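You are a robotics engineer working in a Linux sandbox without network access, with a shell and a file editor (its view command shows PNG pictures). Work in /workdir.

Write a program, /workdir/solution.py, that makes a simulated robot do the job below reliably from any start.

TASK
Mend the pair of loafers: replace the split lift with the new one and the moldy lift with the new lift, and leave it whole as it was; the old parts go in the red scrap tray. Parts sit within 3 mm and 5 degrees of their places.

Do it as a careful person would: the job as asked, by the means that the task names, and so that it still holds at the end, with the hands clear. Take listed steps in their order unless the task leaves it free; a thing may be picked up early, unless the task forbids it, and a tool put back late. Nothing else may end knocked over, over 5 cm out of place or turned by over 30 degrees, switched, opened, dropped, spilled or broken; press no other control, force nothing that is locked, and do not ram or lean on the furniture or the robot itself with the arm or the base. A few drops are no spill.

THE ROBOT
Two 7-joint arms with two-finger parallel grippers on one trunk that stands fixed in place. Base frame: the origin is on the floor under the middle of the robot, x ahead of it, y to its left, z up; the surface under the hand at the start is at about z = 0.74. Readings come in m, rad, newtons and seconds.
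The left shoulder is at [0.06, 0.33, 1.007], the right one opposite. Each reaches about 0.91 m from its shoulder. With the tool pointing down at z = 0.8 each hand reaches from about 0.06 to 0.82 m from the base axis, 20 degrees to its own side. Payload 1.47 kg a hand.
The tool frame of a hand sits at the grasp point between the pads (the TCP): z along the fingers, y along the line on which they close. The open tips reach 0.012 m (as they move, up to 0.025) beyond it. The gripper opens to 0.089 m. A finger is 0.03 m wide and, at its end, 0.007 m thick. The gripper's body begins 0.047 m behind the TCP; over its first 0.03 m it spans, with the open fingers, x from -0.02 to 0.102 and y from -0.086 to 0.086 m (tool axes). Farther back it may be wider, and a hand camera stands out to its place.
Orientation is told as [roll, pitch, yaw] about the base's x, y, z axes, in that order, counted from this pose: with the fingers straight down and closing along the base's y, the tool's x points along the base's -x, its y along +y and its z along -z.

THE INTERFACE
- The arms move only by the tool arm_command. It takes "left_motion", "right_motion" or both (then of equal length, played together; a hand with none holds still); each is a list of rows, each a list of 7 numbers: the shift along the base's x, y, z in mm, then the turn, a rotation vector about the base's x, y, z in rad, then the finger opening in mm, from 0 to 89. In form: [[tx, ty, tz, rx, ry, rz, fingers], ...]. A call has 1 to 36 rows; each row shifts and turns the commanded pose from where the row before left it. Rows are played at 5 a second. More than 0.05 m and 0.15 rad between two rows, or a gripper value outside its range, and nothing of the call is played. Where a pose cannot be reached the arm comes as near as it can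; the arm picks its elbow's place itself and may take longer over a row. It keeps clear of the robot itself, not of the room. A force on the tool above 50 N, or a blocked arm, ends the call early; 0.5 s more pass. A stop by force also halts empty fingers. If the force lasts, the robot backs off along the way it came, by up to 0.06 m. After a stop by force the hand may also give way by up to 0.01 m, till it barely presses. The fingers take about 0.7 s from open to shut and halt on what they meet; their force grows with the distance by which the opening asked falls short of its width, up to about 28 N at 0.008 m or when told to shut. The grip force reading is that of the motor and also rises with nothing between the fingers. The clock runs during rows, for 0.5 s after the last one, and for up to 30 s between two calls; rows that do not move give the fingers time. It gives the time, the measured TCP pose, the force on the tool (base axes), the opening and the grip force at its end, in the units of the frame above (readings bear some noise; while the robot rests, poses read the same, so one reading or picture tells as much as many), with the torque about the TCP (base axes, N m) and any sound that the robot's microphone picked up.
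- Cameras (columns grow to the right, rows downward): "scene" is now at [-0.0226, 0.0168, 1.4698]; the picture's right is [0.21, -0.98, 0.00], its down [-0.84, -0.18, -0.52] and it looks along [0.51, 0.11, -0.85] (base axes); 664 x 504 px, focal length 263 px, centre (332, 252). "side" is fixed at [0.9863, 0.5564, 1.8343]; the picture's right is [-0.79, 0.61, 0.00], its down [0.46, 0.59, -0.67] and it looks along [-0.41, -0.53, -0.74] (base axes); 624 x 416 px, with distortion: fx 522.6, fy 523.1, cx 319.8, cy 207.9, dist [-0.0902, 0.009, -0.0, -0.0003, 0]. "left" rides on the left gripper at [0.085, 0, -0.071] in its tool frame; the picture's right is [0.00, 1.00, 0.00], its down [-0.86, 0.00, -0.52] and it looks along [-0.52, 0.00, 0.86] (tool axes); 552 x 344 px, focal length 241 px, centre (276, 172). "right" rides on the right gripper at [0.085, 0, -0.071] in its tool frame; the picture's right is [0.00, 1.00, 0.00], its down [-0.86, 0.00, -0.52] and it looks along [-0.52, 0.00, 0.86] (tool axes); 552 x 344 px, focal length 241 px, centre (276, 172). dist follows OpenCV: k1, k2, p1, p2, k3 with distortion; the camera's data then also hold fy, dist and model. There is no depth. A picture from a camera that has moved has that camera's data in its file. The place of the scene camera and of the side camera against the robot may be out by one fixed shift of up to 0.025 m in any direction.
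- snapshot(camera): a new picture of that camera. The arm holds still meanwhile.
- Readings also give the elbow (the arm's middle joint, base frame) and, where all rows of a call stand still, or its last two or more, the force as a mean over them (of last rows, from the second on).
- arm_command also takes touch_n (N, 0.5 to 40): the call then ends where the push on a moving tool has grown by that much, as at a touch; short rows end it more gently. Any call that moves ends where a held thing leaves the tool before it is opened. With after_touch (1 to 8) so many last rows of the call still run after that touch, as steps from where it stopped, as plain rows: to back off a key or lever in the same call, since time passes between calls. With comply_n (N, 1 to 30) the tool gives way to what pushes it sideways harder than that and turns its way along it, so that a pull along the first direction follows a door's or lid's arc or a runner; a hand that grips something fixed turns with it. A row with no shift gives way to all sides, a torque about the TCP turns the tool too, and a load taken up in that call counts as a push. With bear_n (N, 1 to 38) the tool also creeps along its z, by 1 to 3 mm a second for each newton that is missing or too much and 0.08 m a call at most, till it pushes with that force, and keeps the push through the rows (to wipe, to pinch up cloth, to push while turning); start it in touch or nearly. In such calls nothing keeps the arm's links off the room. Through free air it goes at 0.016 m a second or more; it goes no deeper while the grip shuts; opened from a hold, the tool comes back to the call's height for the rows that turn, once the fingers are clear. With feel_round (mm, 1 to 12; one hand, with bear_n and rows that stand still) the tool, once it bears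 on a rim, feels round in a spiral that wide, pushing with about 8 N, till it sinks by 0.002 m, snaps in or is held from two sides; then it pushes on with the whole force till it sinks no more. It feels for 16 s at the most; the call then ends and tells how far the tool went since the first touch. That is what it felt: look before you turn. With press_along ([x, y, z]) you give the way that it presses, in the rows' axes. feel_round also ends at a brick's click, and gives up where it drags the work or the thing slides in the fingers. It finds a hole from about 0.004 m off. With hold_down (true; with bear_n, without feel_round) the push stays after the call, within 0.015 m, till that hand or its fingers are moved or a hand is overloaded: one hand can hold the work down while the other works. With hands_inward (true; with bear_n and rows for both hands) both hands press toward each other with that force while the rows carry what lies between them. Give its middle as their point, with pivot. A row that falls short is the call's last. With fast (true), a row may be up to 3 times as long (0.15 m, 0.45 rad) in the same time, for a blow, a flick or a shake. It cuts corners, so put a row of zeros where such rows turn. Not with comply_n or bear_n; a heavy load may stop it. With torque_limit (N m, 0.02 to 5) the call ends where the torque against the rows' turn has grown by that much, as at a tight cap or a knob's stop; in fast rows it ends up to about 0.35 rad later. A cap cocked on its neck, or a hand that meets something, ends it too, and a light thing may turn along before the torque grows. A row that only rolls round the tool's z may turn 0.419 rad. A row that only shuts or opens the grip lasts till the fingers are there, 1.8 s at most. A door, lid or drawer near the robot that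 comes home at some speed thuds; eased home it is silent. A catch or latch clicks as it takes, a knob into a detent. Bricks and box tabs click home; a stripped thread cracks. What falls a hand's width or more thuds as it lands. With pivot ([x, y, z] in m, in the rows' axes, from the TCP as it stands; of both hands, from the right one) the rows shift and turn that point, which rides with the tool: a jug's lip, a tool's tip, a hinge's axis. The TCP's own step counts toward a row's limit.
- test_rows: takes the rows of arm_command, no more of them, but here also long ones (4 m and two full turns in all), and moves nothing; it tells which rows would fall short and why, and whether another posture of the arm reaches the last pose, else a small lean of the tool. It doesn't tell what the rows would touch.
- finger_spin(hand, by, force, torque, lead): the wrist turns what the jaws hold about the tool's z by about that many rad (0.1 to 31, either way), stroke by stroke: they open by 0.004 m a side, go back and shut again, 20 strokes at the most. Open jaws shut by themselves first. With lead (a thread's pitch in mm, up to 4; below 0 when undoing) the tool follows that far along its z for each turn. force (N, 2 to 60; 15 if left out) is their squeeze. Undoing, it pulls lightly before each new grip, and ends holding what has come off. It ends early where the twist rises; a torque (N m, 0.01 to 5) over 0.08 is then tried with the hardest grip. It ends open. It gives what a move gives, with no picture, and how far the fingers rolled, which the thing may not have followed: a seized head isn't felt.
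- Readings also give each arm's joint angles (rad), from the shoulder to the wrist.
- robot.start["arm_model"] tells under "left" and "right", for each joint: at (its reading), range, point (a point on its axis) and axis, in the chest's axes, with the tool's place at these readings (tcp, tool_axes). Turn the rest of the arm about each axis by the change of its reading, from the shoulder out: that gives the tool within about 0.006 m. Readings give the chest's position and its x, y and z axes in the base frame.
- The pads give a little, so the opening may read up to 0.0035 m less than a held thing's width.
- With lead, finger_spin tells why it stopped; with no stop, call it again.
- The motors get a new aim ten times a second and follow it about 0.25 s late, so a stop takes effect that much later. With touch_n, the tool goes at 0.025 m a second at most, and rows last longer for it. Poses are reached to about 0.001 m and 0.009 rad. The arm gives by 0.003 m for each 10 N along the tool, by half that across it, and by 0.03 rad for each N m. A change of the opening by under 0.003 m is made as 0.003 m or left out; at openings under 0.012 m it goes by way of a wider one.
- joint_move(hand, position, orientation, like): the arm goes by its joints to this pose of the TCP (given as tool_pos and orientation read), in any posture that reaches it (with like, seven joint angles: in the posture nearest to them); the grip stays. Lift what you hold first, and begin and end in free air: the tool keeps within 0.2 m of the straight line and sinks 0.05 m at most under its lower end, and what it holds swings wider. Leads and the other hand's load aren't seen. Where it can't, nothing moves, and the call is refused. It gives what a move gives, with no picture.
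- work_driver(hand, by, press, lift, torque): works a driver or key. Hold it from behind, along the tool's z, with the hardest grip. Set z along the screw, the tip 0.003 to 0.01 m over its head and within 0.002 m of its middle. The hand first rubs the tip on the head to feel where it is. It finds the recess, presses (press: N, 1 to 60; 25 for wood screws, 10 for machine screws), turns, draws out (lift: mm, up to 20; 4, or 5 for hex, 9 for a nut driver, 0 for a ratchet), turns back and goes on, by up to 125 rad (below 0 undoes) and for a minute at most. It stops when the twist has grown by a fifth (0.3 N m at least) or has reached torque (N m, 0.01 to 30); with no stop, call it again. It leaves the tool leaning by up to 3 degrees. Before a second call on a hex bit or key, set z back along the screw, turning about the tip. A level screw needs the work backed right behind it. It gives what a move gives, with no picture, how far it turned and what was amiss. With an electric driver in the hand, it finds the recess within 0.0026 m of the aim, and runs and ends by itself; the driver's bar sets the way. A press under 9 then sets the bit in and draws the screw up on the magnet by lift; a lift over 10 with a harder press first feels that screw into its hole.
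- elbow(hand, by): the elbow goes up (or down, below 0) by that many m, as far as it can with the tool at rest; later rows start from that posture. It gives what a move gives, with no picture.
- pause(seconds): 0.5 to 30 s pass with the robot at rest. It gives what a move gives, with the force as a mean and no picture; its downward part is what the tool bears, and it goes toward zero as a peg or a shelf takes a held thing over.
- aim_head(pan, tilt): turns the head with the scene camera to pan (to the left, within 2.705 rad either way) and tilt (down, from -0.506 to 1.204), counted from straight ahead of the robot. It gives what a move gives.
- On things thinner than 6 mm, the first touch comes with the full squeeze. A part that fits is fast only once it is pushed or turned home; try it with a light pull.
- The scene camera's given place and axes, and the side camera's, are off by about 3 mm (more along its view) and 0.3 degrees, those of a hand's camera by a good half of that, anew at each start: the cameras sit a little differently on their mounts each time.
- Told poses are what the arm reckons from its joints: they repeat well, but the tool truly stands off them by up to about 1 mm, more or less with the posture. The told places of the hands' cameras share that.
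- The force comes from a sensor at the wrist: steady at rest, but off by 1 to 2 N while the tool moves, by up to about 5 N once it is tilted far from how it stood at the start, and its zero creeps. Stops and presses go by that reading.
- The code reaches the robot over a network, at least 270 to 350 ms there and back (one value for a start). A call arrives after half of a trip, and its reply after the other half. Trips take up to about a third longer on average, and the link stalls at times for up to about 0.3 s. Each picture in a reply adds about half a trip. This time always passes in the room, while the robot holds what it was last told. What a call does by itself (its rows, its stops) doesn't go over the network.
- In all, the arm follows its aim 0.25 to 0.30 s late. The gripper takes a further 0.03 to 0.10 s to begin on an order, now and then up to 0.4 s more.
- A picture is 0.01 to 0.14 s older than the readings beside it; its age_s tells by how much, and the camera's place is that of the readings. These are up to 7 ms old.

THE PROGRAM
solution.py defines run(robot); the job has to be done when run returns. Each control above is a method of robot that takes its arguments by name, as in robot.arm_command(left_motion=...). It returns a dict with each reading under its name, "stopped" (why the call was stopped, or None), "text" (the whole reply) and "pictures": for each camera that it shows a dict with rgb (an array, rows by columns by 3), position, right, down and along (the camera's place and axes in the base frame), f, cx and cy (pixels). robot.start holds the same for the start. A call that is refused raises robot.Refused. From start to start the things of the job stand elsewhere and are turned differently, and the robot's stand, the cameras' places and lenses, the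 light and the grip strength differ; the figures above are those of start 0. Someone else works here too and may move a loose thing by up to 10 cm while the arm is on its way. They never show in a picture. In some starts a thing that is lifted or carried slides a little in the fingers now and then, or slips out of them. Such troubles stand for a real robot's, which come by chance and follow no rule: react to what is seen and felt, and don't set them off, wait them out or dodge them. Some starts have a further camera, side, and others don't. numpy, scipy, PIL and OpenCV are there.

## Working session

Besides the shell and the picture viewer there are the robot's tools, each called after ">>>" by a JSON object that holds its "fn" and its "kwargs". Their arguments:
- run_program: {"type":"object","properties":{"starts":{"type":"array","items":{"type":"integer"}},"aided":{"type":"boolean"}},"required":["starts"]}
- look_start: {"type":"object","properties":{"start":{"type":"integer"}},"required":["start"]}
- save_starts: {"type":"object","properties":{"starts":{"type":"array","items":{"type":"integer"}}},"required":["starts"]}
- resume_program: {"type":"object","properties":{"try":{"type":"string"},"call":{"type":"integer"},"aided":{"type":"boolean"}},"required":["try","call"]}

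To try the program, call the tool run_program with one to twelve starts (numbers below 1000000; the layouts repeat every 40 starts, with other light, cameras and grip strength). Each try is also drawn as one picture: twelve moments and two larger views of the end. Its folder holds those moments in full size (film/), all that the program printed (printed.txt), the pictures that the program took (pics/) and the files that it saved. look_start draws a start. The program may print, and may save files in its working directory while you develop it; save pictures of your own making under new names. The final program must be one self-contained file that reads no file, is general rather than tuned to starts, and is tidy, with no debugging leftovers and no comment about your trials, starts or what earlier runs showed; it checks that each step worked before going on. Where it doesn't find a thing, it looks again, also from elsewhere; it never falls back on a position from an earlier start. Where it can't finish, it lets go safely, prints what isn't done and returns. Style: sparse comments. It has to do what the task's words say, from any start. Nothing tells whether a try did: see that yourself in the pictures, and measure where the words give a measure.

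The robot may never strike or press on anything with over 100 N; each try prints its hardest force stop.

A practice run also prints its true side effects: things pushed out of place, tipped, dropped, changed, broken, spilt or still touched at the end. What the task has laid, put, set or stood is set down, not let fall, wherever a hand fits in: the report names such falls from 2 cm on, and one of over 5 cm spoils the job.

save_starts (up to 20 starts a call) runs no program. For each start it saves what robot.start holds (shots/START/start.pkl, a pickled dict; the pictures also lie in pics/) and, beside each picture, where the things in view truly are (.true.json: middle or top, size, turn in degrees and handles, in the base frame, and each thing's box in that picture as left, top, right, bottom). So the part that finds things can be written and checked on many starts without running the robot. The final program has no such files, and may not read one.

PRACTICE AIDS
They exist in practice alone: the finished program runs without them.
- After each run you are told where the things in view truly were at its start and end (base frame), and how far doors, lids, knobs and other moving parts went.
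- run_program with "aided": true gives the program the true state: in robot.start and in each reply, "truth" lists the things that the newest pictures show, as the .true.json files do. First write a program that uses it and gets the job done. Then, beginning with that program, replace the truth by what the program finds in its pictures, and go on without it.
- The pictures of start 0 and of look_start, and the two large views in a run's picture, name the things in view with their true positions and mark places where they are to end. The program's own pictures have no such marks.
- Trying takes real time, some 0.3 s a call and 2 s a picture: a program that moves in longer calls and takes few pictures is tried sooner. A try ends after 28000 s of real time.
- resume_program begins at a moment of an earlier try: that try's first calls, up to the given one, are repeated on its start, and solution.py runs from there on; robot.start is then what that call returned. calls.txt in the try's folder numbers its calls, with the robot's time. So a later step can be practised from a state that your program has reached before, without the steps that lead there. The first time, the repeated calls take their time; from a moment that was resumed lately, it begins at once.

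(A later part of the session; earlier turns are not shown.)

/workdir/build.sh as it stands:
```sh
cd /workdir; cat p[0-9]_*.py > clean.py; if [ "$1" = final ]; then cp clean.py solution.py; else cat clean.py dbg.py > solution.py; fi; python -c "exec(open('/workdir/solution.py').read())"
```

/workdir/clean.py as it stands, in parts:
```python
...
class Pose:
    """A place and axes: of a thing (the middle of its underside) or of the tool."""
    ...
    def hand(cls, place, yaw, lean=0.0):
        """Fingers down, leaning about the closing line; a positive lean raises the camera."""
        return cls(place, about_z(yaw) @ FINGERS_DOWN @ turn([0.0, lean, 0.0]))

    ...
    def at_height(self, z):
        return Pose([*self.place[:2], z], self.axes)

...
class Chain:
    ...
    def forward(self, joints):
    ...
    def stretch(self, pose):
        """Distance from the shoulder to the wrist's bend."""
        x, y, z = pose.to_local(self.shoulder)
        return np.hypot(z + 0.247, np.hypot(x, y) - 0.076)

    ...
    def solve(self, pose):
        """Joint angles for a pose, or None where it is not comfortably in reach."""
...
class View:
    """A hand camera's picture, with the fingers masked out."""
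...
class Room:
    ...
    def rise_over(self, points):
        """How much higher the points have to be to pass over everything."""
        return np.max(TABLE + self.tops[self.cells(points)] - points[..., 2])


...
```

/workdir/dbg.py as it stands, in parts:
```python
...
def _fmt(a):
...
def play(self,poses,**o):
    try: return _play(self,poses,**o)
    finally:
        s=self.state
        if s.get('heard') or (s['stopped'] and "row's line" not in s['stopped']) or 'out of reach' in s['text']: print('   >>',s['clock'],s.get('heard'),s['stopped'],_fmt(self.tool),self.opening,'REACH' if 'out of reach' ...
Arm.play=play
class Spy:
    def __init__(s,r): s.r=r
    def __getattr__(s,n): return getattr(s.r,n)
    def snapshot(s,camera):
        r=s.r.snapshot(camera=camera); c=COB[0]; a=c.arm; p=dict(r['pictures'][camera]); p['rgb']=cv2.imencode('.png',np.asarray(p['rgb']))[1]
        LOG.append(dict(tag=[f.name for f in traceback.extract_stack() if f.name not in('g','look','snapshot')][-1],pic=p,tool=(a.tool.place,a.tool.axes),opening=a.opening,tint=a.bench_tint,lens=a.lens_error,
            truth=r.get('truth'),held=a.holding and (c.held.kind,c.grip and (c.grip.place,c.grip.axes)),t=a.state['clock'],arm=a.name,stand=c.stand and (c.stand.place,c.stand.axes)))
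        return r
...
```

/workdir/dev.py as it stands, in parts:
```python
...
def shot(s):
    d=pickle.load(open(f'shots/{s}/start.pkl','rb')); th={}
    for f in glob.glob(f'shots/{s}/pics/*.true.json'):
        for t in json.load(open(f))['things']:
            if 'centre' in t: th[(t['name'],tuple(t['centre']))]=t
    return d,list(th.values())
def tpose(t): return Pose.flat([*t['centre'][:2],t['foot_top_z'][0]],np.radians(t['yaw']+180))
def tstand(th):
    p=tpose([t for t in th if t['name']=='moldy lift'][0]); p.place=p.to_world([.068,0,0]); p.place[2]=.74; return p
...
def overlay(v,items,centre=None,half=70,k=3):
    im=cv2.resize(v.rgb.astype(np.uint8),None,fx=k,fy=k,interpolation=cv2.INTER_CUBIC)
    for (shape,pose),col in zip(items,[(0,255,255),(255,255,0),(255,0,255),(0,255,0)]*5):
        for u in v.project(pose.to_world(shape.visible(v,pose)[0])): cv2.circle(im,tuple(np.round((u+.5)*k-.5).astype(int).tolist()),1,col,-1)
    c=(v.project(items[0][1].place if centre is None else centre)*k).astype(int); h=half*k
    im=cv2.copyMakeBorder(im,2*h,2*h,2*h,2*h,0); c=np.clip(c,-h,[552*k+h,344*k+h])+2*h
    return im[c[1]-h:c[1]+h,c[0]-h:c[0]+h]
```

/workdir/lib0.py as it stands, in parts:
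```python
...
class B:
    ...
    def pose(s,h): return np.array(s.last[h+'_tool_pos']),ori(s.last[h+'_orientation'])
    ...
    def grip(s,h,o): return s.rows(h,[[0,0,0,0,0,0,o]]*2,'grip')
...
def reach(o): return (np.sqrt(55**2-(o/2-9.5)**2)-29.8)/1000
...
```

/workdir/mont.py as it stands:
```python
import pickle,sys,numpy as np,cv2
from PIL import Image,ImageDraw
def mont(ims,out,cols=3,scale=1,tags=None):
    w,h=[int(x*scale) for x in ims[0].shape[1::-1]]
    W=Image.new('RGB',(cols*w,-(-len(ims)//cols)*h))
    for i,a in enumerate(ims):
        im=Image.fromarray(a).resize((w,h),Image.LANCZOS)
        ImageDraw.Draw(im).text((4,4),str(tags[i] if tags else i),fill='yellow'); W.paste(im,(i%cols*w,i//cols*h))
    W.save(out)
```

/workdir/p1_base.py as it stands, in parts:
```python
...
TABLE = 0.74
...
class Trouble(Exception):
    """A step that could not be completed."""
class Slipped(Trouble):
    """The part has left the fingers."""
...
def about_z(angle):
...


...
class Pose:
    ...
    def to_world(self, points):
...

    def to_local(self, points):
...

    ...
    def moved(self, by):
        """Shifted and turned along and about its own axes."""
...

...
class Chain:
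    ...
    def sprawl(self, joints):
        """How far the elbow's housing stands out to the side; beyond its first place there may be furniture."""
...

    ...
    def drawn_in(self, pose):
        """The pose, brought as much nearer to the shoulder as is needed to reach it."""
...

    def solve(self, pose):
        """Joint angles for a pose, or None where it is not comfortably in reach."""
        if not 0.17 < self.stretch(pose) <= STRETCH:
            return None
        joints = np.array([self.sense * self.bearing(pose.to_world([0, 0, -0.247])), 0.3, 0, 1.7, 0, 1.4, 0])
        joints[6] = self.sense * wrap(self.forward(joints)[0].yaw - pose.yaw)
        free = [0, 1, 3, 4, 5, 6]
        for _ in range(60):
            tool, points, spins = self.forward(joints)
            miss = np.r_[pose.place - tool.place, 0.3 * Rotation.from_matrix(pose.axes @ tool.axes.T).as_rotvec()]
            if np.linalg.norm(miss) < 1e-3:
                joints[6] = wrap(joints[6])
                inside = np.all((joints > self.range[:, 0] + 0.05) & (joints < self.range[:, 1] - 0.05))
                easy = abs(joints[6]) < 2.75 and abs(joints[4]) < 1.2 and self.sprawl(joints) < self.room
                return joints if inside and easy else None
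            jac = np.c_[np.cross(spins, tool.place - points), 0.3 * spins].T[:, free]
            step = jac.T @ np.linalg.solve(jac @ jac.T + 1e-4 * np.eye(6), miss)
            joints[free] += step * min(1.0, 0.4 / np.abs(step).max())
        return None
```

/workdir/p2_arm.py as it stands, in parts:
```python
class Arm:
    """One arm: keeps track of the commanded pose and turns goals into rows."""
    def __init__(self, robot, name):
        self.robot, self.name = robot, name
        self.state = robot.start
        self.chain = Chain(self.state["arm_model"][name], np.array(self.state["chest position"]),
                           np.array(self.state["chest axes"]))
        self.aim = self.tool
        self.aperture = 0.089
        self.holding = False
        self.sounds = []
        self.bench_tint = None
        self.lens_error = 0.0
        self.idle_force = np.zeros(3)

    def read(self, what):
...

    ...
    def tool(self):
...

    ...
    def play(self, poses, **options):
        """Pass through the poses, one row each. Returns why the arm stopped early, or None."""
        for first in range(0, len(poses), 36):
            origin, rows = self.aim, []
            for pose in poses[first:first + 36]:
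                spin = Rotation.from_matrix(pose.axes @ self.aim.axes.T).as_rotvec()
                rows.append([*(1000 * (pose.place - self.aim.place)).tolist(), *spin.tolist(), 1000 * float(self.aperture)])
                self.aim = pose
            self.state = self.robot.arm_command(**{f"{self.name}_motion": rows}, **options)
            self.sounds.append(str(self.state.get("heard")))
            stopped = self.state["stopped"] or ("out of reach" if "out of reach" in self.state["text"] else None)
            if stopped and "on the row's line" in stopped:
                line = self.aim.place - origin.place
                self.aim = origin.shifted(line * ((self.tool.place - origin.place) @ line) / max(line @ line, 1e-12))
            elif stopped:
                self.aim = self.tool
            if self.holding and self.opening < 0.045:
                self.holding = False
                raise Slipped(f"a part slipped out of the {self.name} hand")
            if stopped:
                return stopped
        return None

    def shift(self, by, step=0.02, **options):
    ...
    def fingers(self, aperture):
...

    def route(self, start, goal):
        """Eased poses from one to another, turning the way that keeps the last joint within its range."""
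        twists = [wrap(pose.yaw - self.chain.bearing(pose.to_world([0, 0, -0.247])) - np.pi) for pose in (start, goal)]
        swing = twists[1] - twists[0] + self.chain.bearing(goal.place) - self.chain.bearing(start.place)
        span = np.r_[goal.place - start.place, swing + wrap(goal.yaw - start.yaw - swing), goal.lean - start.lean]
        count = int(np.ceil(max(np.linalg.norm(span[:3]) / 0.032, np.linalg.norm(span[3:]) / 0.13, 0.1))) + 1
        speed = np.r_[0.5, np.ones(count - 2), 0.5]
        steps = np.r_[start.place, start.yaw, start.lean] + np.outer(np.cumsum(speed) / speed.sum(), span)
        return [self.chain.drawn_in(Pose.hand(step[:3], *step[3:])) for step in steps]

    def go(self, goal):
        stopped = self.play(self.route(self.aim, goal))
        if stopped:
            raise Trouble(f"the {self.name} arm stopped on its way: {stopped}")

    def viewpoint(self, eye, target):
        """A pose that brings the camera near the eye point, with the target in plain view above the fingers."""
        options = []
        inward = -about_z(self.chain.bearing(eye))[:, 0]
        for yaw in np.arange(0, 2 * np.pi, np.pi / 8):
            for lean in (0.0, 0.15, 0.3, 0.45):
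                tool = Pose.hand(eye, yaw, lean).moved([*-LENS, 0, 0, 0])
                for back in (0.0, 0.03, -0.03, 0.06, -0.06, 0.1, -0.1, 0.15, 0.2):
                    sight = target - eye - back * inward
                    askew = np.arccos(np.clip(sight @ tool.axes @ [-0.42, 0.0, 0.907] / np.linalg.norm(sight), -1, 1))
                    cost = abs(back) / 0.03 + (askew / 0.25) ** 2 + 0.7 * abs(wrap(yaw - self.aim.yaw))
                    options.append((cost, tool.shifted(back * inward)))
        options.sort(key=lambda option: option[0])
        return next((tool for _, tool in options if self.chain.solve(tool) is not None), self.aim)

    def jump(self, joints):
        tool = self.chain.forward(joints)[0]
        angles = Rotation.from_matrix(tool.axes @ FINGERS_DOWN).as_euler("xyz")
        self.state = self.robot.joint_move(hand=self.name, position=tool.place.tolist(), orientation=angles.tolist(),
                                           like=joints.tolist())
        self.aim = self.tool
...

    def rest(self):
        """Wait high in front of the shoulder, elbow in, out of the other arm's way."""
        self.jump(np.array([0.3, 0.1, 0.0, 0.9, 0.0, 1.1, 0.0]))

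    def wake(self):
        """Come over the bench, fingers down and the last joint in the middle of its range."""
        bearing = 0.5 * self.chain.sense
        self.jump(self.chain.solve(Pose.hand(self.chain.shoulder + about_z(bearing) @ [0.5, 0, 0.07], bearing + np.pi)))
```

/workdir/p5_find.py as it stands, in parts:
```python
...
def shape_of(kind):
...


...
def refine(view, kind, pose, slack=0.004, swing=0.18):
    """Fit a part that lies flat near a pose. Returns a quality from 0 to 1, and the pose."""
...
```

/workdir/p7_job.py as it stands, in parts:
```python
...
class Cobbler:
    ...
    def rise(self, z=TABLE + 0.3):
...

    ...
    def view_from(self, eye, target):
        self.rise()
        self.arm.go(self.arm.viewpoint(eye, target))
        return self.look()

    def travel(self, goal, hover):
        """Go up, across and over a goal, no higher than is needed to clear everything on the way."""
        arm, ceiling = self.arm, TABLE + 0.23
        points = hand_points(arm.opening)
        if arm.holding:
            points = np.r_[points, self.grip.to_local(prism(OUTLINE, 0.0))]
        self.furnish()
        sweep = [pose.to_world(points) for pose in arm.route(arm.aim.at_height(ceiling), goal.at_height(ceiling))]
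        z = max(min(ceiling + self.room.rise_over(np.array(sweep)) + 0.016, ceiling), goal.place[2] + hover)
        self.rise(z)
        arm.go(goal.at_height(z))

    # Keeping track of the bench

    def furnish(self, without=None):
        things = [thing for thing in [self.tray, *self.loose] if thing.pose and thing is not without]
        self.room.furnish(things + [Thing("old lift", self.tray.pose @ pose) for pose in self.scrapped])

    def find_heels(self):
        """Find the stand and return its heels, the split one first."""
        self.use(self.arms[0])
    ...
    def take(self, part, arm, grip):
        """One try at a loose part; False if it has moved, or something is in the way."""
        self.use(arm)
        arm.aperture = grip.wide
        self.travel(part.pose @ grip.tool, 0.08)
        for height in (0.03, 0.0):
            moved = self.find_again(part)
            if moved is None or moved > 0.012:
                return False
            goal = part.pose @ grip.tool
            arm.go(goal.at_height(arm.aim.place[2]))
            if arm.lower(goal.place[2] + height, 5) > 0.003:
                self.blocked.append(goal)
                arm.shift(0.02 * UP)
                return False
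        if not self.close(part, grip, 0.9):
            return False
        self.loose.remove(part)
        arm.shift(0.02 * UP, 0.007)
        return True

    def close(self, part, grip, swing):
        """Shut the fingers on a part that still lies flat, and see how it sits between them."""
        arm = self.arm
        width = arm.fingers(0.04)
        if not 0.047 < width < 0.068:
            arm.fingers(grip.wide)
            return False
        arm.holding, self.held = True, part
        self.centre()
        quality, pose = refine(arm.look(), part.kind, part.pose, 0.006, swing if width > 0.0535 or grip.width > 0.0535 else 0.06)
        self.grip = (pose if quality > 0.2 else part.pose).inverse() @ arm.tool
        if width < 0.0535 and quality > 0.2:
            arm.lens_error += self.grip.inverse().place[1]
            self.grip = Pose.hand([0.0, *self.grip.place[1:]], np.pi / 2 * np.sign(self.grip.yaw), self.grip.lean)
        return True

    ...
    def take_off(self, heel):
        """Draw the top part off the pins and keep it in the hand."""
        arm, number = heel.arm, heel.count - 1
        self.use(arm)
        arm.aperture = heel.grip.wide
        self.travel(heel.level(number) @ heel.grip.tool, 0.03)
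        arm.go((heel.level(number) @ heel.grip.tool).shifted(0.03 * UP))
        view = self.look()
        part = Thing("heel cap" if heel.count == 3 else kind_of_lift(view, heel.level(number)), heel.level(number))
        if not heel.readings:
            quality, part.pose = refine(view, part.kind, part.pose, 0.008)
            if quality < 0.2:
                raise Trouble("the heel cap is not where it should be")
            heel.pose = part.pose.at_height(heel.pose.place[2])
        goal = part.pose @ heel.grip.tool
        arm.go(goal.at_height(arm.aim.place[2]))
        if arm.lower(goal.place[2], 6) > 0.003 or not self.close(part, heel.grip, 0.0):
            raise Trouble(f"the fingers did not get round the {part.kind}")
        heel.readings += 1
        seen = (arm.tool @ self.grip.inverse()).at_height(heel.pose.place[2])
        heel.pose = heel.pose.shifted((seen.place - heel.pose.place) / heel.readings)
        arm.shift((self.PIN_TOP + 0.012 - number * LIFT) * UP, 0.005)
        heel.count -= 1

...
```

```bash
cd /workdir && cat runs/012_start0/calls.txt | tail -8 | cut -c1-300; ls runs/012_start0; cat > t.py <<'E'
from dev import *
np.set_printoptions(precision=3,suppress=True)
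d,th=shot(0); S=tstand(th)
class R: start=d
A=Arm(R,'left')
for l in pickle.load(open('runs/012_start0/log.pkl','rb')):
    p=Pose(*l['tool']); print(p.place,np.degrees(p.yaw).round(),round(p.lean,2),A.chain.solve(p),round(A.chain.stretch(p),3))
g=Pose.hand([.5278,-.04,.96],-np.pi/2); print(A.chain.solve(g),A.chain.stretch(g))
for q in A.route(p.at_height(p.place[2]),g): print(q.place,np.degrees(q.yaw).round(),round(q.lean,2),round(A.chain.stretch(q),3),A.chain.solve(q))
E
python t.py
```

```text
16 28.2 s arm_command
17 30.5 s arm_command
18 30.8 s snapshot
19 32.3 s arm_command
20 34.7 s arm_command
21 35.1 s snapshot
22 42.0 s arm_command
23 43.1 s arm_command
calls.txt
film
film.png
log.pkl
pics
printed.txt
solution.py
[0.457 0.058 1.079] 157.0 0.44 [ 0.64  -0.314  0.     2.197 -0.139  0.832  0.313] 0.406
[ 0.227 -0.052  1.028] 158.0 0.45 [ 1.319 -0.417  0.     2.378 -0.437  0.949  1.147] 0.355
[0.34  0.196 1.029] 90.0 0.45 [ 0.135 -0.686  0.     2.523  0.463  1.274 -1.568] 0.313
[0.51  0.145 1.03 ] 90.0 0.44 [ 0.204 -0.062  0.     1.999  0.475  1.155 -1.547] 0.449
[0.66  0.225 1.029] 90.0 0.44 [ 0.009  0.444  0.     1.335  0.451  1.382 -1.65 ] 0.578
[0.742 0.062 1.029] 112.0 0.44 [ 0.274  0.776  0.     0.865  0.364  1.238 -0.98 ] 0.632
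[ 0.631 -0.058  1.03 ] 112.0 0.44 [ 0.524  0.484  0.     1.345  0.319  0.976 -0.793] 0.577
[0.67  0.439 0.    1.477 0.    1.225 2.24 ] 0.5577116740762408
[ 0.629 -0.058  1.028] 116.0 0.43 0.573 [ 0.534  0.469  0.     1.373  0.288  0.952 -0.711]
[ 0.624 -0.057  1.025] 123.0 0.41 0.566 [ 0.555  0.443  0.     1.42   0.217  0.912 -0.54 ]
[ 0.62  -0.056  1.022] 130.0 0.39 0.562 [ 0.574  0.426  0.     1.453  0.143  0.891 -0.363]
[ 0.615 -0.055  1.019] 137.0 0.37 0.559 [ 0.592  0.415  0.     1.471  0.071  0.887 -0.185]
[ 0.61  -0.054  1.015] 145.0 0.35 0.558 [ 0.61   0.412  0.     1.478  0.004  0.899 -0.01 ]
[ 0.606 -0.054  1.012] 152.0 0.33 0.558 [ 0.626  0.413  0.     1.475 -0.054  0.924  0.158]
[ 0.601 -0.053  1.009] 159.0 0.31 0.56 [ 0.641  0.419  0.     1.464 -0.101  0.959  0.318]
[ 0.596 -0.052  1.006] 166.0 0.29 0.562 [ 0.654  0.429  0.     1.446 -0.137  1.001  0.47 ]
[ 0.591 -0.051  1.003] 173.0 0.27 0.566 [ 0.666  0.442  0.     1.424 -0.162  1.047  0.614]
[ 0.587 -0.05   1.   ] -180.0 0.25 0.57 [ 0.676  0.454  0.     1.405 -0.177  1.093  0.749]
[ 0.582 -0.05   0.996] -172.0 0.23 0.574 [ 0.684  0.47   0.     1.378 -0.185  1.14   0.88 ]
[ 0.577 -0.049  0.993] -165.0 0.21 0.577 [ 0.69   0.486  0.     1.352 -0.185  1.185  1.006]
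[ 0.573 -0.048  0.99 ] -158.0 0.19 0.581 [ 0.694  0.501  0.     1.329 -0.179  1.225  1.129]
[ 0.568 -0.047  0.987] -151.0 0.17 0.583 [ 0.695  0.513  0.     1.311 -0.168  1.259  1.249]
[ 0.563 -0.046  0.984] -144.0 0.15 0.585 [ 0.695  0.521  0.     1.3   -0.153  1.287  1.368]
[ 0.558 -0.045  0.981] -137.0 0.13 0.585 [ 0.693  0.526  0.     1.296 -0.135  1.306  1.485]
[ 0.554 -0.045  0.977] -129.0 0.11 0.585 [ 0.69   0.525  0.     1.301 -0.114  1.317  1.601]
[ 0.549 -0.044  0.974] -122.0 0.09 0.583 [ 0.686  0.52   0.     1.315 -0.093  1.319  1.718]
[ 0.544 -0.043  0.971] -115.0 0.07 0.579 [ 0.682  0.509  0.     1.338 -0.071  1.312  1.833]
[ 0.54  -0.042  0.968] -108.0 0.05 0.575 [ 0.678  0.494  0.     1.369 -0.049  1.297  1.949]
[ 0.535 -0.041  0.965] -101.0 0.03 0.569 [ 0.674  0.475  0.     1.408 -0.028  1.273  2.065]
[ 0.53  -0.04   0.962] -94.0 0.01 0.562 [ 0.671  0.452  0.     1.453 -0.009  1.243  2.181]
[ 0.528 -0.04   0.96 ] -90.0 0.0 0.558 [0.67  0.439 0.    1.477 0.    1.225 2.24 ]
```

```bash
cd /workdir && python - <<'E'
s=open('dbg.py').read()
s=s.replace("'REACH' if 'out of reach' in s['text'] else '')","(s['text'].splitlines()[-3:],self.read('joint angles')) if 'out of reach' in s['text'] else '')")
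s=s.replace("arm=a.name,","arm=a.name,q=a.read('joint angles'),")
open('dbg.py','w').write(s)
E
sh build.sh
```

```text
(no output)
```

>>> {"fn": "run_program", "kwargs": {"starts": [0], "aided": true}}

```text
start 0: the program ran to its end; ended at 51 s after 27 calls; force stops 0; side effects: none; picture: runs/013_start0/film.png
truly, at the start (base frame, m): new lift middle [0.641, 0.063, 0.744], turned 53.0 degrees; brown lift middle [0.528, -0.038, 0.851], turned -180.0 degrees; new lift middle [0.316, -0.071, 0.744], turned 59.0 degrees; brown lift middle [0.392, -0.038, 0.851], turned -180.0 degrees; black heel cap middle [0.528, -0.038, 0.861], turned -180.0 degrees; black heel cap middle [0.392, -0.038, 0.861], turned -180.0 degrees; split lift middle [0.528, -0.038, 0.842], turned -180.0 degrees; moldy lift middle [0.392, -0.038, 0.842], turned -180.0 degrees; red scrap tray top [0.35, 0.12, 0.744], turned -180.0 degrees; red scrap tray middle [0.35, 0.12, 0.752], turned -180.0 degrees; leaflet middle [0.482, -0.318, 0.873], turned 180.0 degrees
truly, at the end (base frame, m): new lift middle [0.641, 0.063, 0.744], turned 53.0 degrees; brown lift middle [0.528, -0.038, 0.851], turned -180.0 degrees; new lift middle [0.316, -0.071, 0.744], turned 59.0 degrees; brown lift middle [0.392, -0.038, 0.851], turned -180.0 degrees; black heel cap middle [0.528, -0.038, 0.861], turned -180.0 degrees; black heel cap middle [0.392, -0.038, 0.861], turned -180.0 degrees; split lift middle [0.528, -0.038, 0.842], turned -180.0 degrees; moldy lift middle [0.392, -0.038, 0.842], turned -180.0 degrees; red scrap tray top [0.35, 0.12, 0.744], turned -180.0 degrees; sign mast middle [0.765, -0.1, 0.834], turned 0.0 degrees; medium post middle [0.745, -0.025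, 0.778], turned -180.0 degrees; leaflet middle [0.482, -0.318, 0.873], turned 180.0 degrees; sign mast middle [0.83, -0.1, 0.834], turned -180.0 degrees; pink baby loafer middle [0.736, 0.105, 0.765], turned -176.0 degrees; red scrap tray middle [0.35, 0.12, 0.752], turned -180.0 degrees; short post middle [0.8, -0.025, 0.768], turned -180.0 degrees
 survey() -> (.,.,.,.,.,.)  [t35 pic6]
 greenness(P(0.3916,-0.0396,0.8380;-0.1)) -> 0.0559  [t35 pic6]
 greenness(P(0.5276,-0.0398,0.8380;-0.1)) -> -0.0782  [t35 pic6]
find_heels() -> (HP(0.5276,-0.0398,0.8380;-0.1),HP(0.3916,-0.0396,0.8380;-0.1))  [t35 pic6]
 refine(heel cap,P(0.5276,-0.0398,0.8560;-0.1),0.0080) -> (0.5800,P(0.5267,-0.0365,0.8560;-2.5))  [t45 pic7]
 lower(0.8807,6) -> 0.0036  [t49 pic7]
take_off !! Trouble the fingers did not get round the heel cap
Not finished: the fingers did not get round the heel cap.
```

```bash
cd /workdir && python -c "
import pickle
for l in pickle.load(open('runs/013_start0/log.pkl','rb')): print(l['q'])"
```

```text
[ 0.534 -0.319  0.094  2.201 -0.098  0.82   0.284]
[ 0.665 -0.517  0.567  2.402 -0.075  0.871  0.86 ]
[ 1.031 -0.935 -0.668  2.55  -0.145  1.162 -1.002]
[ 1.642 -0.326 -1.302  2.025  0.129  1.059 -1.295]
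[ 2.417 -0.696 -2.026  1.353 -0.182  1.318 -1.293]
[ 3.035 -0.897 -2.29   0.88  -0.34   1.222 -0.716]
[ 2.991 -0.688 -2.143  1.356 -0.398  0.976 -0.408]
[ 2.936 -1.143 -1.607  1.473 -1.162  1.581  2.758]
```

```bash
cd /workdir
cat > t.py <<'E'
from dev import *
np.set_printoptions(precision=3,suppress=True)
d,th=shot(0); S=tstand(th)
class R: start=d
A=Arm(R,'left')
H=Pose.hand
for a,b in ((H([.53,-.04,.91],-1.57),H([.35,.12,.91],3.14)),(H([.39,-.04,.91],-1.57),H([.64,.1,.91],2.5)),(H([.32,-.07,.93],1.0),H([.55,.14,.93],-2)),(H([.74,0,.91],2.7,.3),H([.5,.12,.91],-2,.3)),(H([.35,.12,.85],3.14),H([.7,.1,.85],3.14)),(H([.63,-.06,1.03],1.95,.44),H([.53,-.04,.91],-1.57))):
    qa,qb=A.chain.solve(a),A.chain.solve(b)
    P=[A.chain.forward(q)[0] for q in np.linspace(qa,qb,7)]
    print('dz',np.array([p.place[2] for p in P])-np.linspace(a.place[2],b.place[2],7),'side',max(np.linalg.norm(p.place[:2]-l[:2]) for p,l in zip(P,np.linspace(a.place,b.place,7))).round(3),'tilt',max(np.arccos(-p.axes[2,2]) for p in P).round(2))
E
python t.py
```

```text
dz [-0.     0.011  0.019  0.021  0.019  0.012 -0.   ] side 0.008 tilt 0.0
dz [ 0.     0.003  0.005  0.005  0.005  0.003 -0.   ] side 0.025 tilt 0.0
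dz [-0.     0.     0.001  0.001  0.001  0.    -0.   ] side 0.026 tilt 0.0
dz [-0.     0.004  0.007  0.008  0.008  0.005  0.   ] side 0.018 tilt 0.3
dz [ 0.     0.018  0.029  0.031  0.027  0.016 -0.   ] side 0.04 tilt 0.0
dz [-0.    -0.003 -0.005 -0.005 -0.005 -0.003 -0.   ] side 0.006 tilt 0.44
```

```bash
cd /workdir && python - <<'E'
s=open('p2_arm.py').read()
a=s.index('    def route(self'); b=s.index('    def viewpoint')
s=s[:a]+'''    def go(self, goal):
        """A short straight move, eased at both ends."""
        spin = Rotation.from_matrix(self.aim.axes.T @ goal.axes).as_rotvec()
        span = np.r_[self.aim.to_local(goal.place), spin]
        count = int(np.ceil(max(np.linalg.norm(span[:3]) / 0.03, np.linalg.norm(spin) / 0.12, 0.1))) + 1
        speed = np.r_[0.5, np.ones(count - 2), 0.5]
        stopped = self.play([self.chain.drawn_in(self.aim.moved(share * span)) for share in np.cumsum(speed) / speed.sum()])
        if stopped:
            raise Trouble(f"the {self.name} arm stopped on its way: {stopped}")

    def posture(self, pose):
        joints = self.chain.solve(self.chain.drawn_in(pose), margin=0.1)
        if joints is None:
            raise Trouble(f"the {self.name} hand cannot reach {np.round(pose.place, 3)}")
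        return joints

    def sweep(self, start, goal):
        """The poses that the tool passes on a swing."""
        return [self.chain.forward(joints)[0] for joints in np.linspace(self.posture(start), self.posture(goal), 30)]

    def swing(self, goal):
        """A long move; going by the joints keeps the elbow up and in."""
        self.jump(self.posture(goal))

'''+s[b:]
a=s.index('        self.aim = self.tool\n        if self.state["stopped"]:\n            raise Trouble(f"the {self.name} arm stopped on its way: {self.state'); b=s.index('    def rest(')
s=s[:a]+'''        self.aim = self.tool if self.state["stopped"] else tool
        self.check_hold()
        if self.state["stopped"]:
            raise Trouble(f"the {self.name} arm stopped on its way: {self.state['stopped']}")

'''+s[b:]
s=s.replace('''            if self.holding and self.opening < 0.045:
                self.holding = False
                raise Slipped(f"a part slipped out of the {self.name} hand")
            if stopped:
                return stopped
        return None
''','''            self.check_hold()
            if stopped:
                return stopped
        return None

    def check_hold(self):
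        if self.holding and self.opening < 0.045:
            self.holding = False
            raise Slipped(f"a part slipped out of the {self.name} hand")
''')
s=s.replace('''self.jump(self.chain.solve(Pose.hand(self.chain.shoulder + about_z(bearing) @ [0.5, 0, 0.07], bearing + np.pi)))''','''self.swing(Pose.hand(self.chain.shoulder + about_z(bearing) @ [0.5, 0, 0.07], bearing + np.pi))''')
open('p2_arm.py','w').write(s)
s=open('p1_base.py').read()
s=s.replace('''    def solve(self, pose):
        """Joint angles for a pose, or None where it is not comfortably in reach."""''','''    def solve(self, pose, margin=0.35):
        """Joint angles for a pose, or None where it is not comfortably in reach."""''')
s=s.replace('''easy = abs(joints[6]) < 2.75 and abs(joints[4]) < 1.2 and self.sprawl(joints) < self.room''','''easy = abs(joints[6]) < 3.1 - margin and self.sprawl(joints) < self.room - 0.03 * (margin - 0.35)''')
s=s.replace("np.linalg.norm(miss) < 1e-3:","np.linalg.norm(miss) < 1e-4:")
open('p1_base.py','w').write(s)
s=open('p7_job.py').read()
a=s.index('        self.furnish()\n        sweep ='); b=s.index('    # Keeping track')
s=s[:a]+'''        self.furnish()
        z = goal.place[2] + hover
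        while z < TABLE + 0.23:
            sweep = arm.sweep(arm.aim.at_height(max(z, arm.aim.place[2])), goal.at_height(z))
            if self.room.rise_over(np.array([pose.to_world(points) for pose in sweep])) < -0.014:
                break
            z += 0.01
        self.rise(z)
        arm.swing(goal.at_height(z))

'''+s[b:]
s=s.replace("arm, ceiling = self.arm, TABLE + 0.23","arm = self.arm")
s=s.replace("self.arm.go(self.arm.viewpoint(eye, target))","self.arm.swing(self.arm.viewpoint(eye, target))")
s=s.replace('''        arm.aperture = grip.wide
        self.travel''','''        arm.fingers(grip.wide)
        self.travel''')
s=s.replace('''        arm.aperture = heel.grip.wide
''','''        arm.fingers(heel.grip.wide)
''')
open('p7_job.py','w').write(s)
s=open('dbg.py').read()
s=s.replace("class Spy:","""_jump=Arm.jump
def jump(self,q):
    t=self.state['clock']
    try: _jump(self,q)
    finally:
        dq=np.abs(self.read('joint angles')-q).max(); e=np.linalg.norm(self.tool.place-self.aim.place)
        if dq>.15 or e>.0015 or self.state['stopped'] or self.state.get('heard'): print('   >> jump',round(self.state['clock']-t,1),'dq',round(dq,2),'err',round(e,4),self.state['stopped'],self.state.get('heard'),_fmt(self.tool))
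Arm.jump=jump
class Spy:""")
s=s.replace("arm=a.name,","arm=a.name,aim=(a.aim.place,a.aim.axes),",1)
open('dbg.py','w').write(s)
E
sh build.sh
```

```text
(no output)
```

>>> {"fn": "run_program", "kwargs": {"starts": [0], "aided": true}}

```text
start 0: the program ran to its end; ended at 516 s after 286 calls; force stops 0; side effects: heel upper1 is still touched; picture: runs/014_start0/film.png
truly, at the start (base frame, m): new lift middle [0.641, 0.063, 0.744], turned 53.0 degrees; brown lift middle [0.528, -0.038, 0.851], turned -180.0 degrees; new lift middle [0.316, -0.071, 0.744], turned 59.0 degrees; brown lift middle [0.392, -0.038, 0.851], turned -180.0 degrees; black heel cap middle [0.528, -0.038, 0.861], turned -180.0 degrees; black heel cap middle [0.392, -0.038, 0.861], turned -180.0 degrees; split lift middle [0.528, -0.038, 0.842], turned -180.0 degrees; moldy lift middle [0.392, -0.038, 0.842], turned -180.0 degrees; red scrap tray top [0.35, 0.12, 0.744], turned -180.0 degrees; red scrap tray middle [0.35, 0.12, 0.752], turned -180.0 degrees; leaflet middle [0.482, -0.318, 0.873], turned 180.0 degrees
truly, at the end (base frame, m): new lift middle [0.528, -0.038, 0.842], turned 178.0 degrees; brown lift middle [0.528, -0.037, 0.851], turned 179.0 degrees; new lift middle [0.392, -0.037, 0.842], turned -178.0 degrees; brown lift middle [0.39, -0.037, 1.02], turned -177.0 degrees; black heel cap middle [0.528, -0.038, 0.861], turned -180.0 degrees; black heel cap middle [0.487, 0.091, 0.745], turned 178.0 degrees; split lift middle [0.33, 0.124, 0.748], turned -179.0 degrees; moldy lift middle [0.385, 0.123, 0.748], turned -93.0 degrees; red scrap tray top [0.36, 0.122, 0.744], turned 179.0 degrees; red scrap tray middle [0.36, 0.122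, 0.752], turned 179.0 degrees; leaflet middle [0.482, -0.318, 0.873], turned 180.0 degrees; sign mast middle [0.765, -0.1, 0.834], turned 0.0 degrees; medium post middle [0.745, -0.025, 0.778], turned -180.0 degrees
 pic43]
plan_grip(new lift,HP(0.3919,-0.0366,0.8380;2.0)) -> (new lift@P(0.5680,0.1004,0.7400;-105.1),left,G(-90,0.00))  [t390 pic43]
  refine(new lift,P(0.5680,0.1004,0.7400;-105.1)) -> (0.8158,P(0.5699,0.0973,0.7400;-104.8))  [t398 pic44]
 find_again(new lift@P(0.5699,0.0973,0.7400;-104.8)) -> 0.0039  [t398 pic44]
 lower(0.7947,5) -> -0.0001  [t402 pic44]
  refine(new lift,P(0.5699,0.0973,0.7400;-104.8)) -> (0.8528,P(0.5700,0.0973,0.7400;-104.9))  [t402 pic45]
 find_again(new lift@P(0.5700,0.0973,0.7400;-104.9)) -> 0.0002  [t402 pic45]
 lower(0.7647,5) -> 0.0001  [t406 pic45]
  refine(new lift,P(0.5700,0.0973,0.7400;-104.9),0.0060,0.0600) -> (0.4028,P(0.5695,0.0960,0.7400;-105.7))  [t408 pic46]
 close(new lift@P(0.5700,0.0973,0.7400;-104.9),G(-90,0.00),0.9000) -> True  [t408 pic46]
take(new lift@P(0.5700,0.0973,0.7400;-104.9),left,G(-90,0.00)) -> True  [t410 pic46]
 lower(0.8601,8,0.0040) -> 0.0028  [t420 pic47]
put_on(HP(0.3919,-0.0366,0.8380;2.0)) -> None  [t424 pic48]
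plan_grip(brown lift,HP(0.3919,-0.0366,0.8380;2.0)) -> (brown lift@P(0.2880,0.0204,0.7400;59.9),left,G(-90,0.00))  [t424 pic48]
  refine(brown lift,P(0.2880,0.0204,0.7400;59.9)) -> (0.7860,P(0.2863,0.0202,0.7400;57.6))  [t435 pic49]
 find_again(brown lift@P(0.2863,0.0202,0.7400;57.6)) -> 0.0037  [t435 pic49]
 lower(0.7947,5) -> -0.0005  [t442 pic49]
  refine(brown lift,P(0.2863,0.0202,0.7400;57.6)) -> (0.7652,P(0.2866,0.0200,0.7400;57.5))  [t442 pic50]
 find_again(brown lift@P(0.2866,0.0200,0.7400;57.5)) -> 0.0004  [t442 pic50]
 lower(0.7647,5) -> -0.0007  [t446 pic50]
  refine(brown lift,P(0.2866,0.0200,0.7400;57.5),0.0060,0.0600) -> (0.6568,P(0.2857,0.0186,0.7400;57.8))  [t448 pic51]
 close(brown lift@P(0.2866,0.0200,0.7400;57.5),G(-90,0.00),0.9000) -> True  [t448 pic51]
take(brown lift@P(0.2866,0.0200,0.7400;57.5),left,G(-90,0.00)) -> True  [t450 pic51]
 lower(0.8685,8,0.0040) -> 0.0152  [t463 pic52]
 lower(0.8685,8,0.0040) -> 0.0152  [t468 pic53]
 lower(0.8685,8,0.0040) -> 0.0174  [t473 pic54]
 lower(0.8685,8,0.0040) -> 0.0173  [t477 pic55]
 lower(0.8685,8,0.0040) -> 0.0150  [t482 pic56]
 lower(0.8685,8,0.0040) -> 0.0134  [t488 pic57]
 lower(0.8685,8,0.0040) -> 0.0175  [t493 pic58]
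 lower(0.8685,8,0.0040) -> 0.0173  [t498 pic59]
 lower(0.8685,8,0.0040) -> 0.0173  [t502 pic60]
 lower(0.8685,8,0.0040) -> 0.0173  [t507 pic61]
 lower(0.8685,8,0.0040) -> 0.0156  [t512 pic62]
put_on !! Trouble the brown lift does not go onto the pins
Not finished: the brown lift does not go onto the pins.
```

```bash
cd /workdir && grep -v -e find_again -e '^ lower(0.7' runs/014_start0/printed.txt | sed 's/P(//g; s/0\.\([0-9]\{4\}\)/.\1/g' | cut -c1-170 | head -75
```

```text
 survey() -> (.,.,.,.,.,.)  [t34 pic6]
 greenness(.3920,-.0395,.8380;-0.1)) -> .0662  [t34 pic6]
 greenness(.5280,-.0397,.8380;-0.1)) -> -.0825  [t34 pic6]
find_heels() -> (H.5280,-.0397,.8380;-0.1),H.3920,-.0395,.8380;-0.1))  [t34 pic6]
 refine(heel cap,.5280,-.0397,.8560;-0.1),.0080) -> (.5287,.5267,-.0370,.8560;-2.2))  [t46 pic7]
 lower(.8807,6) -> -.0004  [t50 pic7]
  refine(heel cap,.5267,-.0370,.8560;-2.2),.0060,.0600) -> (.5074,.5258,-.0365,.8560;-0.4))  [t54 pic8]
 close(heel cap@.5267,-.0370,.8560;-2.2),G(-90,0.00),.0000) -> True  [t54 pic8]
   >> 56.2 pop None .5279,-.0404,.9015;-92.2) .0521 
take_off(H.5283,-.0366,.8380;-2.2)) -> None  [t56 pic8]
 plan_place(.,.,.,.0120,H.5283,-.0366,.8380;-2.2)) -> .5280,.0924,.7400;-0.1)  [t56 pic8]
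  lower(.7591,3.5000) -> .0057  [t68 pic9]
 set_down(.5280,.0924,.7400;-0.1),.0120) -> True  [t72 pic9]
park(H.5283,-.0366,.8380;-2.2)) -> None  [t72 pic9]
 kind_of_lift(.5283,-.0366,.8470;-2.2)) -> brown lift  [t78 pic10]
 lower(.8717,6) -> -.0011  [t82 pic10]
  refine(brown lift,.5283,-.0366,.8470;-2.2),.0060,.0600) -> (.5078,.5295,-.0369,.8470;-0.5))  [t84 pic11]
 close(brown lift@.5283,-.0366,.8470;-2.2),G(-90,0.00),.0000) -> True  [t84 pic11]
take_off(H.5284,-.0367,.8380;-2.2)) -> None  [t87 pic11]
 plan_place(.,.,.,.0120,H.5284,-.0367,.8380;-2.2)) -> .6320,-.0196,.7400;-60.1)  [t87 pic11]
  lower(.7582,3.5000) -> .0063  [t100 pic12]
 set_down(.6320,-.0196,.7400;-60.1),.0120) -> True  [t104 pic12]
park(H.5284,-.0367,.8380;-2.2)) -> None  [t104 pic12]
 kind_of_lift(.5284,-.0367,.8380;-2.2)) -> split lift  [t111 pic13]
 lower(.8627,6) -> -.0004  [t115 pic13]
  refine(split lift,.5284,-.0367,.8380;-2.2),.0060,.0600) -> (.4190,.5285,-.0368,.8380;-0.1))  [t117 pic14]
 close(split lift@.5284,-.0367,.8380;-2.2),G(-90,0.00),.0000) -> True  [t117 pic14]
take_off(H.5284,-.0368,.8380;-2.2)) -> None  [t120 pic14]
 plan_place(.,.,.,.0060) -> .3263,.1185,.7440;0.2)  [t120 pic14]
  lower(.7623,3.5000) -> .0056  [t132 pic15]
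 set_down(.3291,.1223,.7440;-0.5),.0060) -> True  [t136 pic15]
scrap(H.5284,-.0368,.8380;-2.2)) -> None  [t136 pic15]
plan_grip(new lift,H.5284,-.0368,.8380;-2.2)) -> (new lift@.6398,.0606,.7400;-127.9),left,G(-90,0.00))  [t136 pic15]
  refine(new lift,.6398,.0606,.7400;-127.9)) -> (.7725,.6399,.0608,.7400;-127.9))  [t143 pic16]
  refine(new lift,.6399,.0608,.7400;-127.9)) -> (.8007,.6400,.0610,.7400;-126.6))  [t148 pic17]
  refine(new lift,.6400,.0610,.7400;-126.6),.0060,.0600) -> (.2859,.6388,.0598,.7400;-127.7))  [t154 pic18]
 close(new lift@.6400,.0610,.7400;-126.6),G(-90,0.00),.9000) -> True  [t154 pic18]
take(new lift@.6400,.0610,.7400;-126.6),left,G(-90,0.00)) -> True  [t156 pic18]
 lower(.8600,8,.0040) -> .0030  [t167 pic19]
put_on(H.5284,-.0368,.8380;-2.2)) -> None  [t170 pic20]
plan_grip(brown lift,H.5284,-.0368,.8380;-2.2)) -> (brown lift@.6320,-.0196,.7400;-60.1),left,G(-90,0.00))  [t170 pic20]
  refine(brown lift,.6320,-.0196,.7400;-60.1)) -> (.8762,.6311,-.0200,.7400;-57.8))  [t176 pic21]
  refine(brown lift,.6311,-.0200,.7400;-57.8)) -> (.7366,.6307,-.0197,.7400;-58.6))  [t183 pic22]
  refine(brown lift,.6307,-.0197,.7400;-58.6),.0060,.0600) -> (.5782,.6302,-.0184,.7400;-58.7))  [t189 pic23]
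 close(brown lift@.6307,-.0197,.7400;-58.6),G(-90,0.00),.9000) -> True  [t189 pic23]
take(brown lift@.6307,-.0197,.7400;-58.6),left,G(-90,0.00)) -> True  [t191 pic23]
 lower(.8688,8,.0040) -> .0029  [t200 pic24]
put_on(H.5284,-.0368,.8380;-2.2)) -> None  [t204 pic25]
plan_grip(heel cap,H.5284,-.0368,.8380;-2.2)) -> (heel cap@.5280,.0924,.7400;-0.1),left,G(-90,0.00))  [t204 pic25]
  refine(heel cap,.5280,.0924,.7400;-0.1)) -> (.7588,.5280,.0919,.7400;4.3))  [t208 pic26]
  refine(heel cap,.5280,.0919,.7400;4.3)) -> (.5334,.5270,.0925,.7400;-0.3))  [t216 pic27]
  refine(heel cap,.5270,.0925,.7400;-0.3),.0060,.0600) -> (.4773,.5247,.0936,.7400;1.4))  [t222 pic28]
 close(heel cap@.5270,.0925,.7400;-0.3),G(-90,0.00),.9000) -> True  [t222 pic28]
take(heel cap@.5270,.0925,.7400;-0.3),left,G(-90,0.00)) -> True  [t224 pic28]
   >> jump 2.3 dq 0.01 err .0023 None None .5288,-.0391,.9135;-92.4)
 lower(.8781,8,.0040) -> .0056  [t233 pic29]
   >> 239.6 snap None .5282,-.0420,.8762;-92.3) .0521 
 press(.5284,-.0368,.8560;-2.2)) -> None  [t243 pic29]
put_on(H.5284,-.0368,.8380;-2.2)) -> None  [t243 pic30]
 refine(heel cap,.3920,-.0395,.8560;-0.1),.0080) -> (.4231,.3939,-.0367,.8560;2.0))  [t250 pic31]
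 lower(.8807,6) -> -.0002  [t254 pic31]
  refine(heel cap,.3939,-.0367,.8560;2.0),.0060,.0600) -> (.4552,.3931,-.0362,.8560;-0.3))  [t257 pic32]
 close(heel cap@.3939,-.0367,.8560;2.0),G(-90,0.00),.0000) -> True  [t257 pic32]
   >> 259.7 pop None .3937,-.0398,.9015;-87.7) .0521 
take_off(H.3921,-.0362,.8380;2.0)) -> None  [t260 pic32]
 plan_place(.,.,.,.0120,H.3921,-.0362,.8380;2.0)) -> .4880,.0924,.7400;-0.1)  [t260 pic32]
  lower(.7587,3.5000) -> .0059  [t272 pic33]
 set_down(.4880,.0924,.7400;-0.1),.0120) -> True  [t275 pic33]
park(H.3921,-.0362,.8380;2.0)) -> None  [t275 pic33]
 kind_of_lift(.3921,-.0362,.8470;2.0)) -> brown lift  [t283 pic34]
 lower(.8717,6) -> .0000  [t287 pic34]
  refine(brown lift,.3921,-.0362,.8470;2.0),.0060,.0600) -> (.4311,.3928,-.0369,.8470;-0.8))  [t289 pic35]
 close(brown lift@.3921,-.0362,.8470;2.0),G(-90,0.00),.0000) -> True  [t289 pic35]
take_off(H.3920,-.0365,.8380;2.0)) -> None  [t291 pic35]
 plan_place(.,.,.,.0120,H.3920,-.0365,.8380;2.0)) -> .2880,.0204,.7400;59.9)  [t291 pic35]
```

```bash
cd /workdir && cat >> dev.py <<'E'
def load(run):
    L=pickle.load(open(glob.glob(f'runs/{run}*/log.pkl')[0],'rb'))
    for l in L:
        l['T']=Pose(*l['tool']); l['things']=[t for t in (l['truth'] or []) if 'centre' in t]
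    return L
def lview(l,lens=True):
    p=dict(l['pic']); p['rgb']=cv2.imdecode(p['rgb'],1); v=View(p,l['T'],l['opening'])
    if lens: v.eye-=l['lens']*l['T'].axes[:,1]
    if l['tint'] is not None: v.tint-=l['tint']
    return v
def nearest(l):
    c=l['T'].to_world([0,0,.02]); return min(l['things'],key=lambda t:np.linalg.norm((np.array(t['centre'])-c)*[1,1,.3])) if l['things'] else None
def tkind(t): return t['name'].replace('black ','')
E
cat > t.py <<'E'
from dev import *
L=load('014'); ims=[]; tags=[]
for i in (7,8,11,14,18,27,28,31,51,52,53,57):
    l=L[i]; v=lview(l); t=nearest(l); k=tkind(t); P=tpose(t)
    q,F=refine(v,k,P)
    print(i,l['tag'],k,t['centre'],t['yaw'],t['tilt'],'lens',round(l['lens'],4),'tool',l['T'].place.round(4),round(np.degrees(l['T'].yaw),1))
    ims.append(overlay(v,[(shape_of(k),F)],half=72)); tags.append(f'{i} {k} {q:.2f}')
mont(ims,'v/a.png',4,tags=tags)
E
python t.py
```

```text
7 take_off heel cap [0.528, -0.038, 0.861] -180.0 0 lens 0.0 tool [ 0.5284 -0.0427  0.9105] -90.4
8 close heel cap [0.528, -0.038, 0.861] -180.0 0 lens 0.0 tool [ 0.528  -0.0401  0.8811] -92.1
11 close brown lift [0.528, -0.038, 0.852] 180.0 0 lens -0.0025 tool [ 0.5283 -0.0395  0.8712] -92.1
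14 close split lift [0.528, -0.038, 0.843] 180.0 0 lens -0.0014 tool [ 0.5284 -0.04    0.8623] -92.2
18 close new lift [0.64, 0.062, 0.745] 53.0 0 lens -0.0014 tool [0.6374 0.0632 0.765 ] 143.3
27 find_again heel cap [0.528, 0.091, 0.745] -178.0 0 lens -0.001 tool [0.5284 0.089  0.7948] -86.0
28 close heel cap [0.527, 0.092, 0.745] -178.0 0 lens -0.001 tool [0.5272 0.0891 0.7651] -90.5
31 take_off heel cap [0.392, -0.038, 0.861] -180.0 0 lens -0.0036 tool [ 0.3921 -0.043   0.9107] -90.1
51 close brown lift [0.288, 0.019, 0.745] -121.0 0 lens 0.0003 tool [0.2893 0.0181 0.7645] -32.6
52 put_on brown lift [0.392, -0.038, 0.874] -177.0 0 lens -0.0012 tool [ 0.392  -0.0396  0.8941] -88.0
53 put_on brown lift [0.392, -0.037, 0.873] -177.0 0 lens -0.0012 tool [ 0.3918 -0.0382  0.8932] -88.0
57 put_on brown lift [0.392, -0.036, 0.873] -177.0 0 lens -0.0012 tool [ 0.3923 -0.0368  0.8932] -88.0
```

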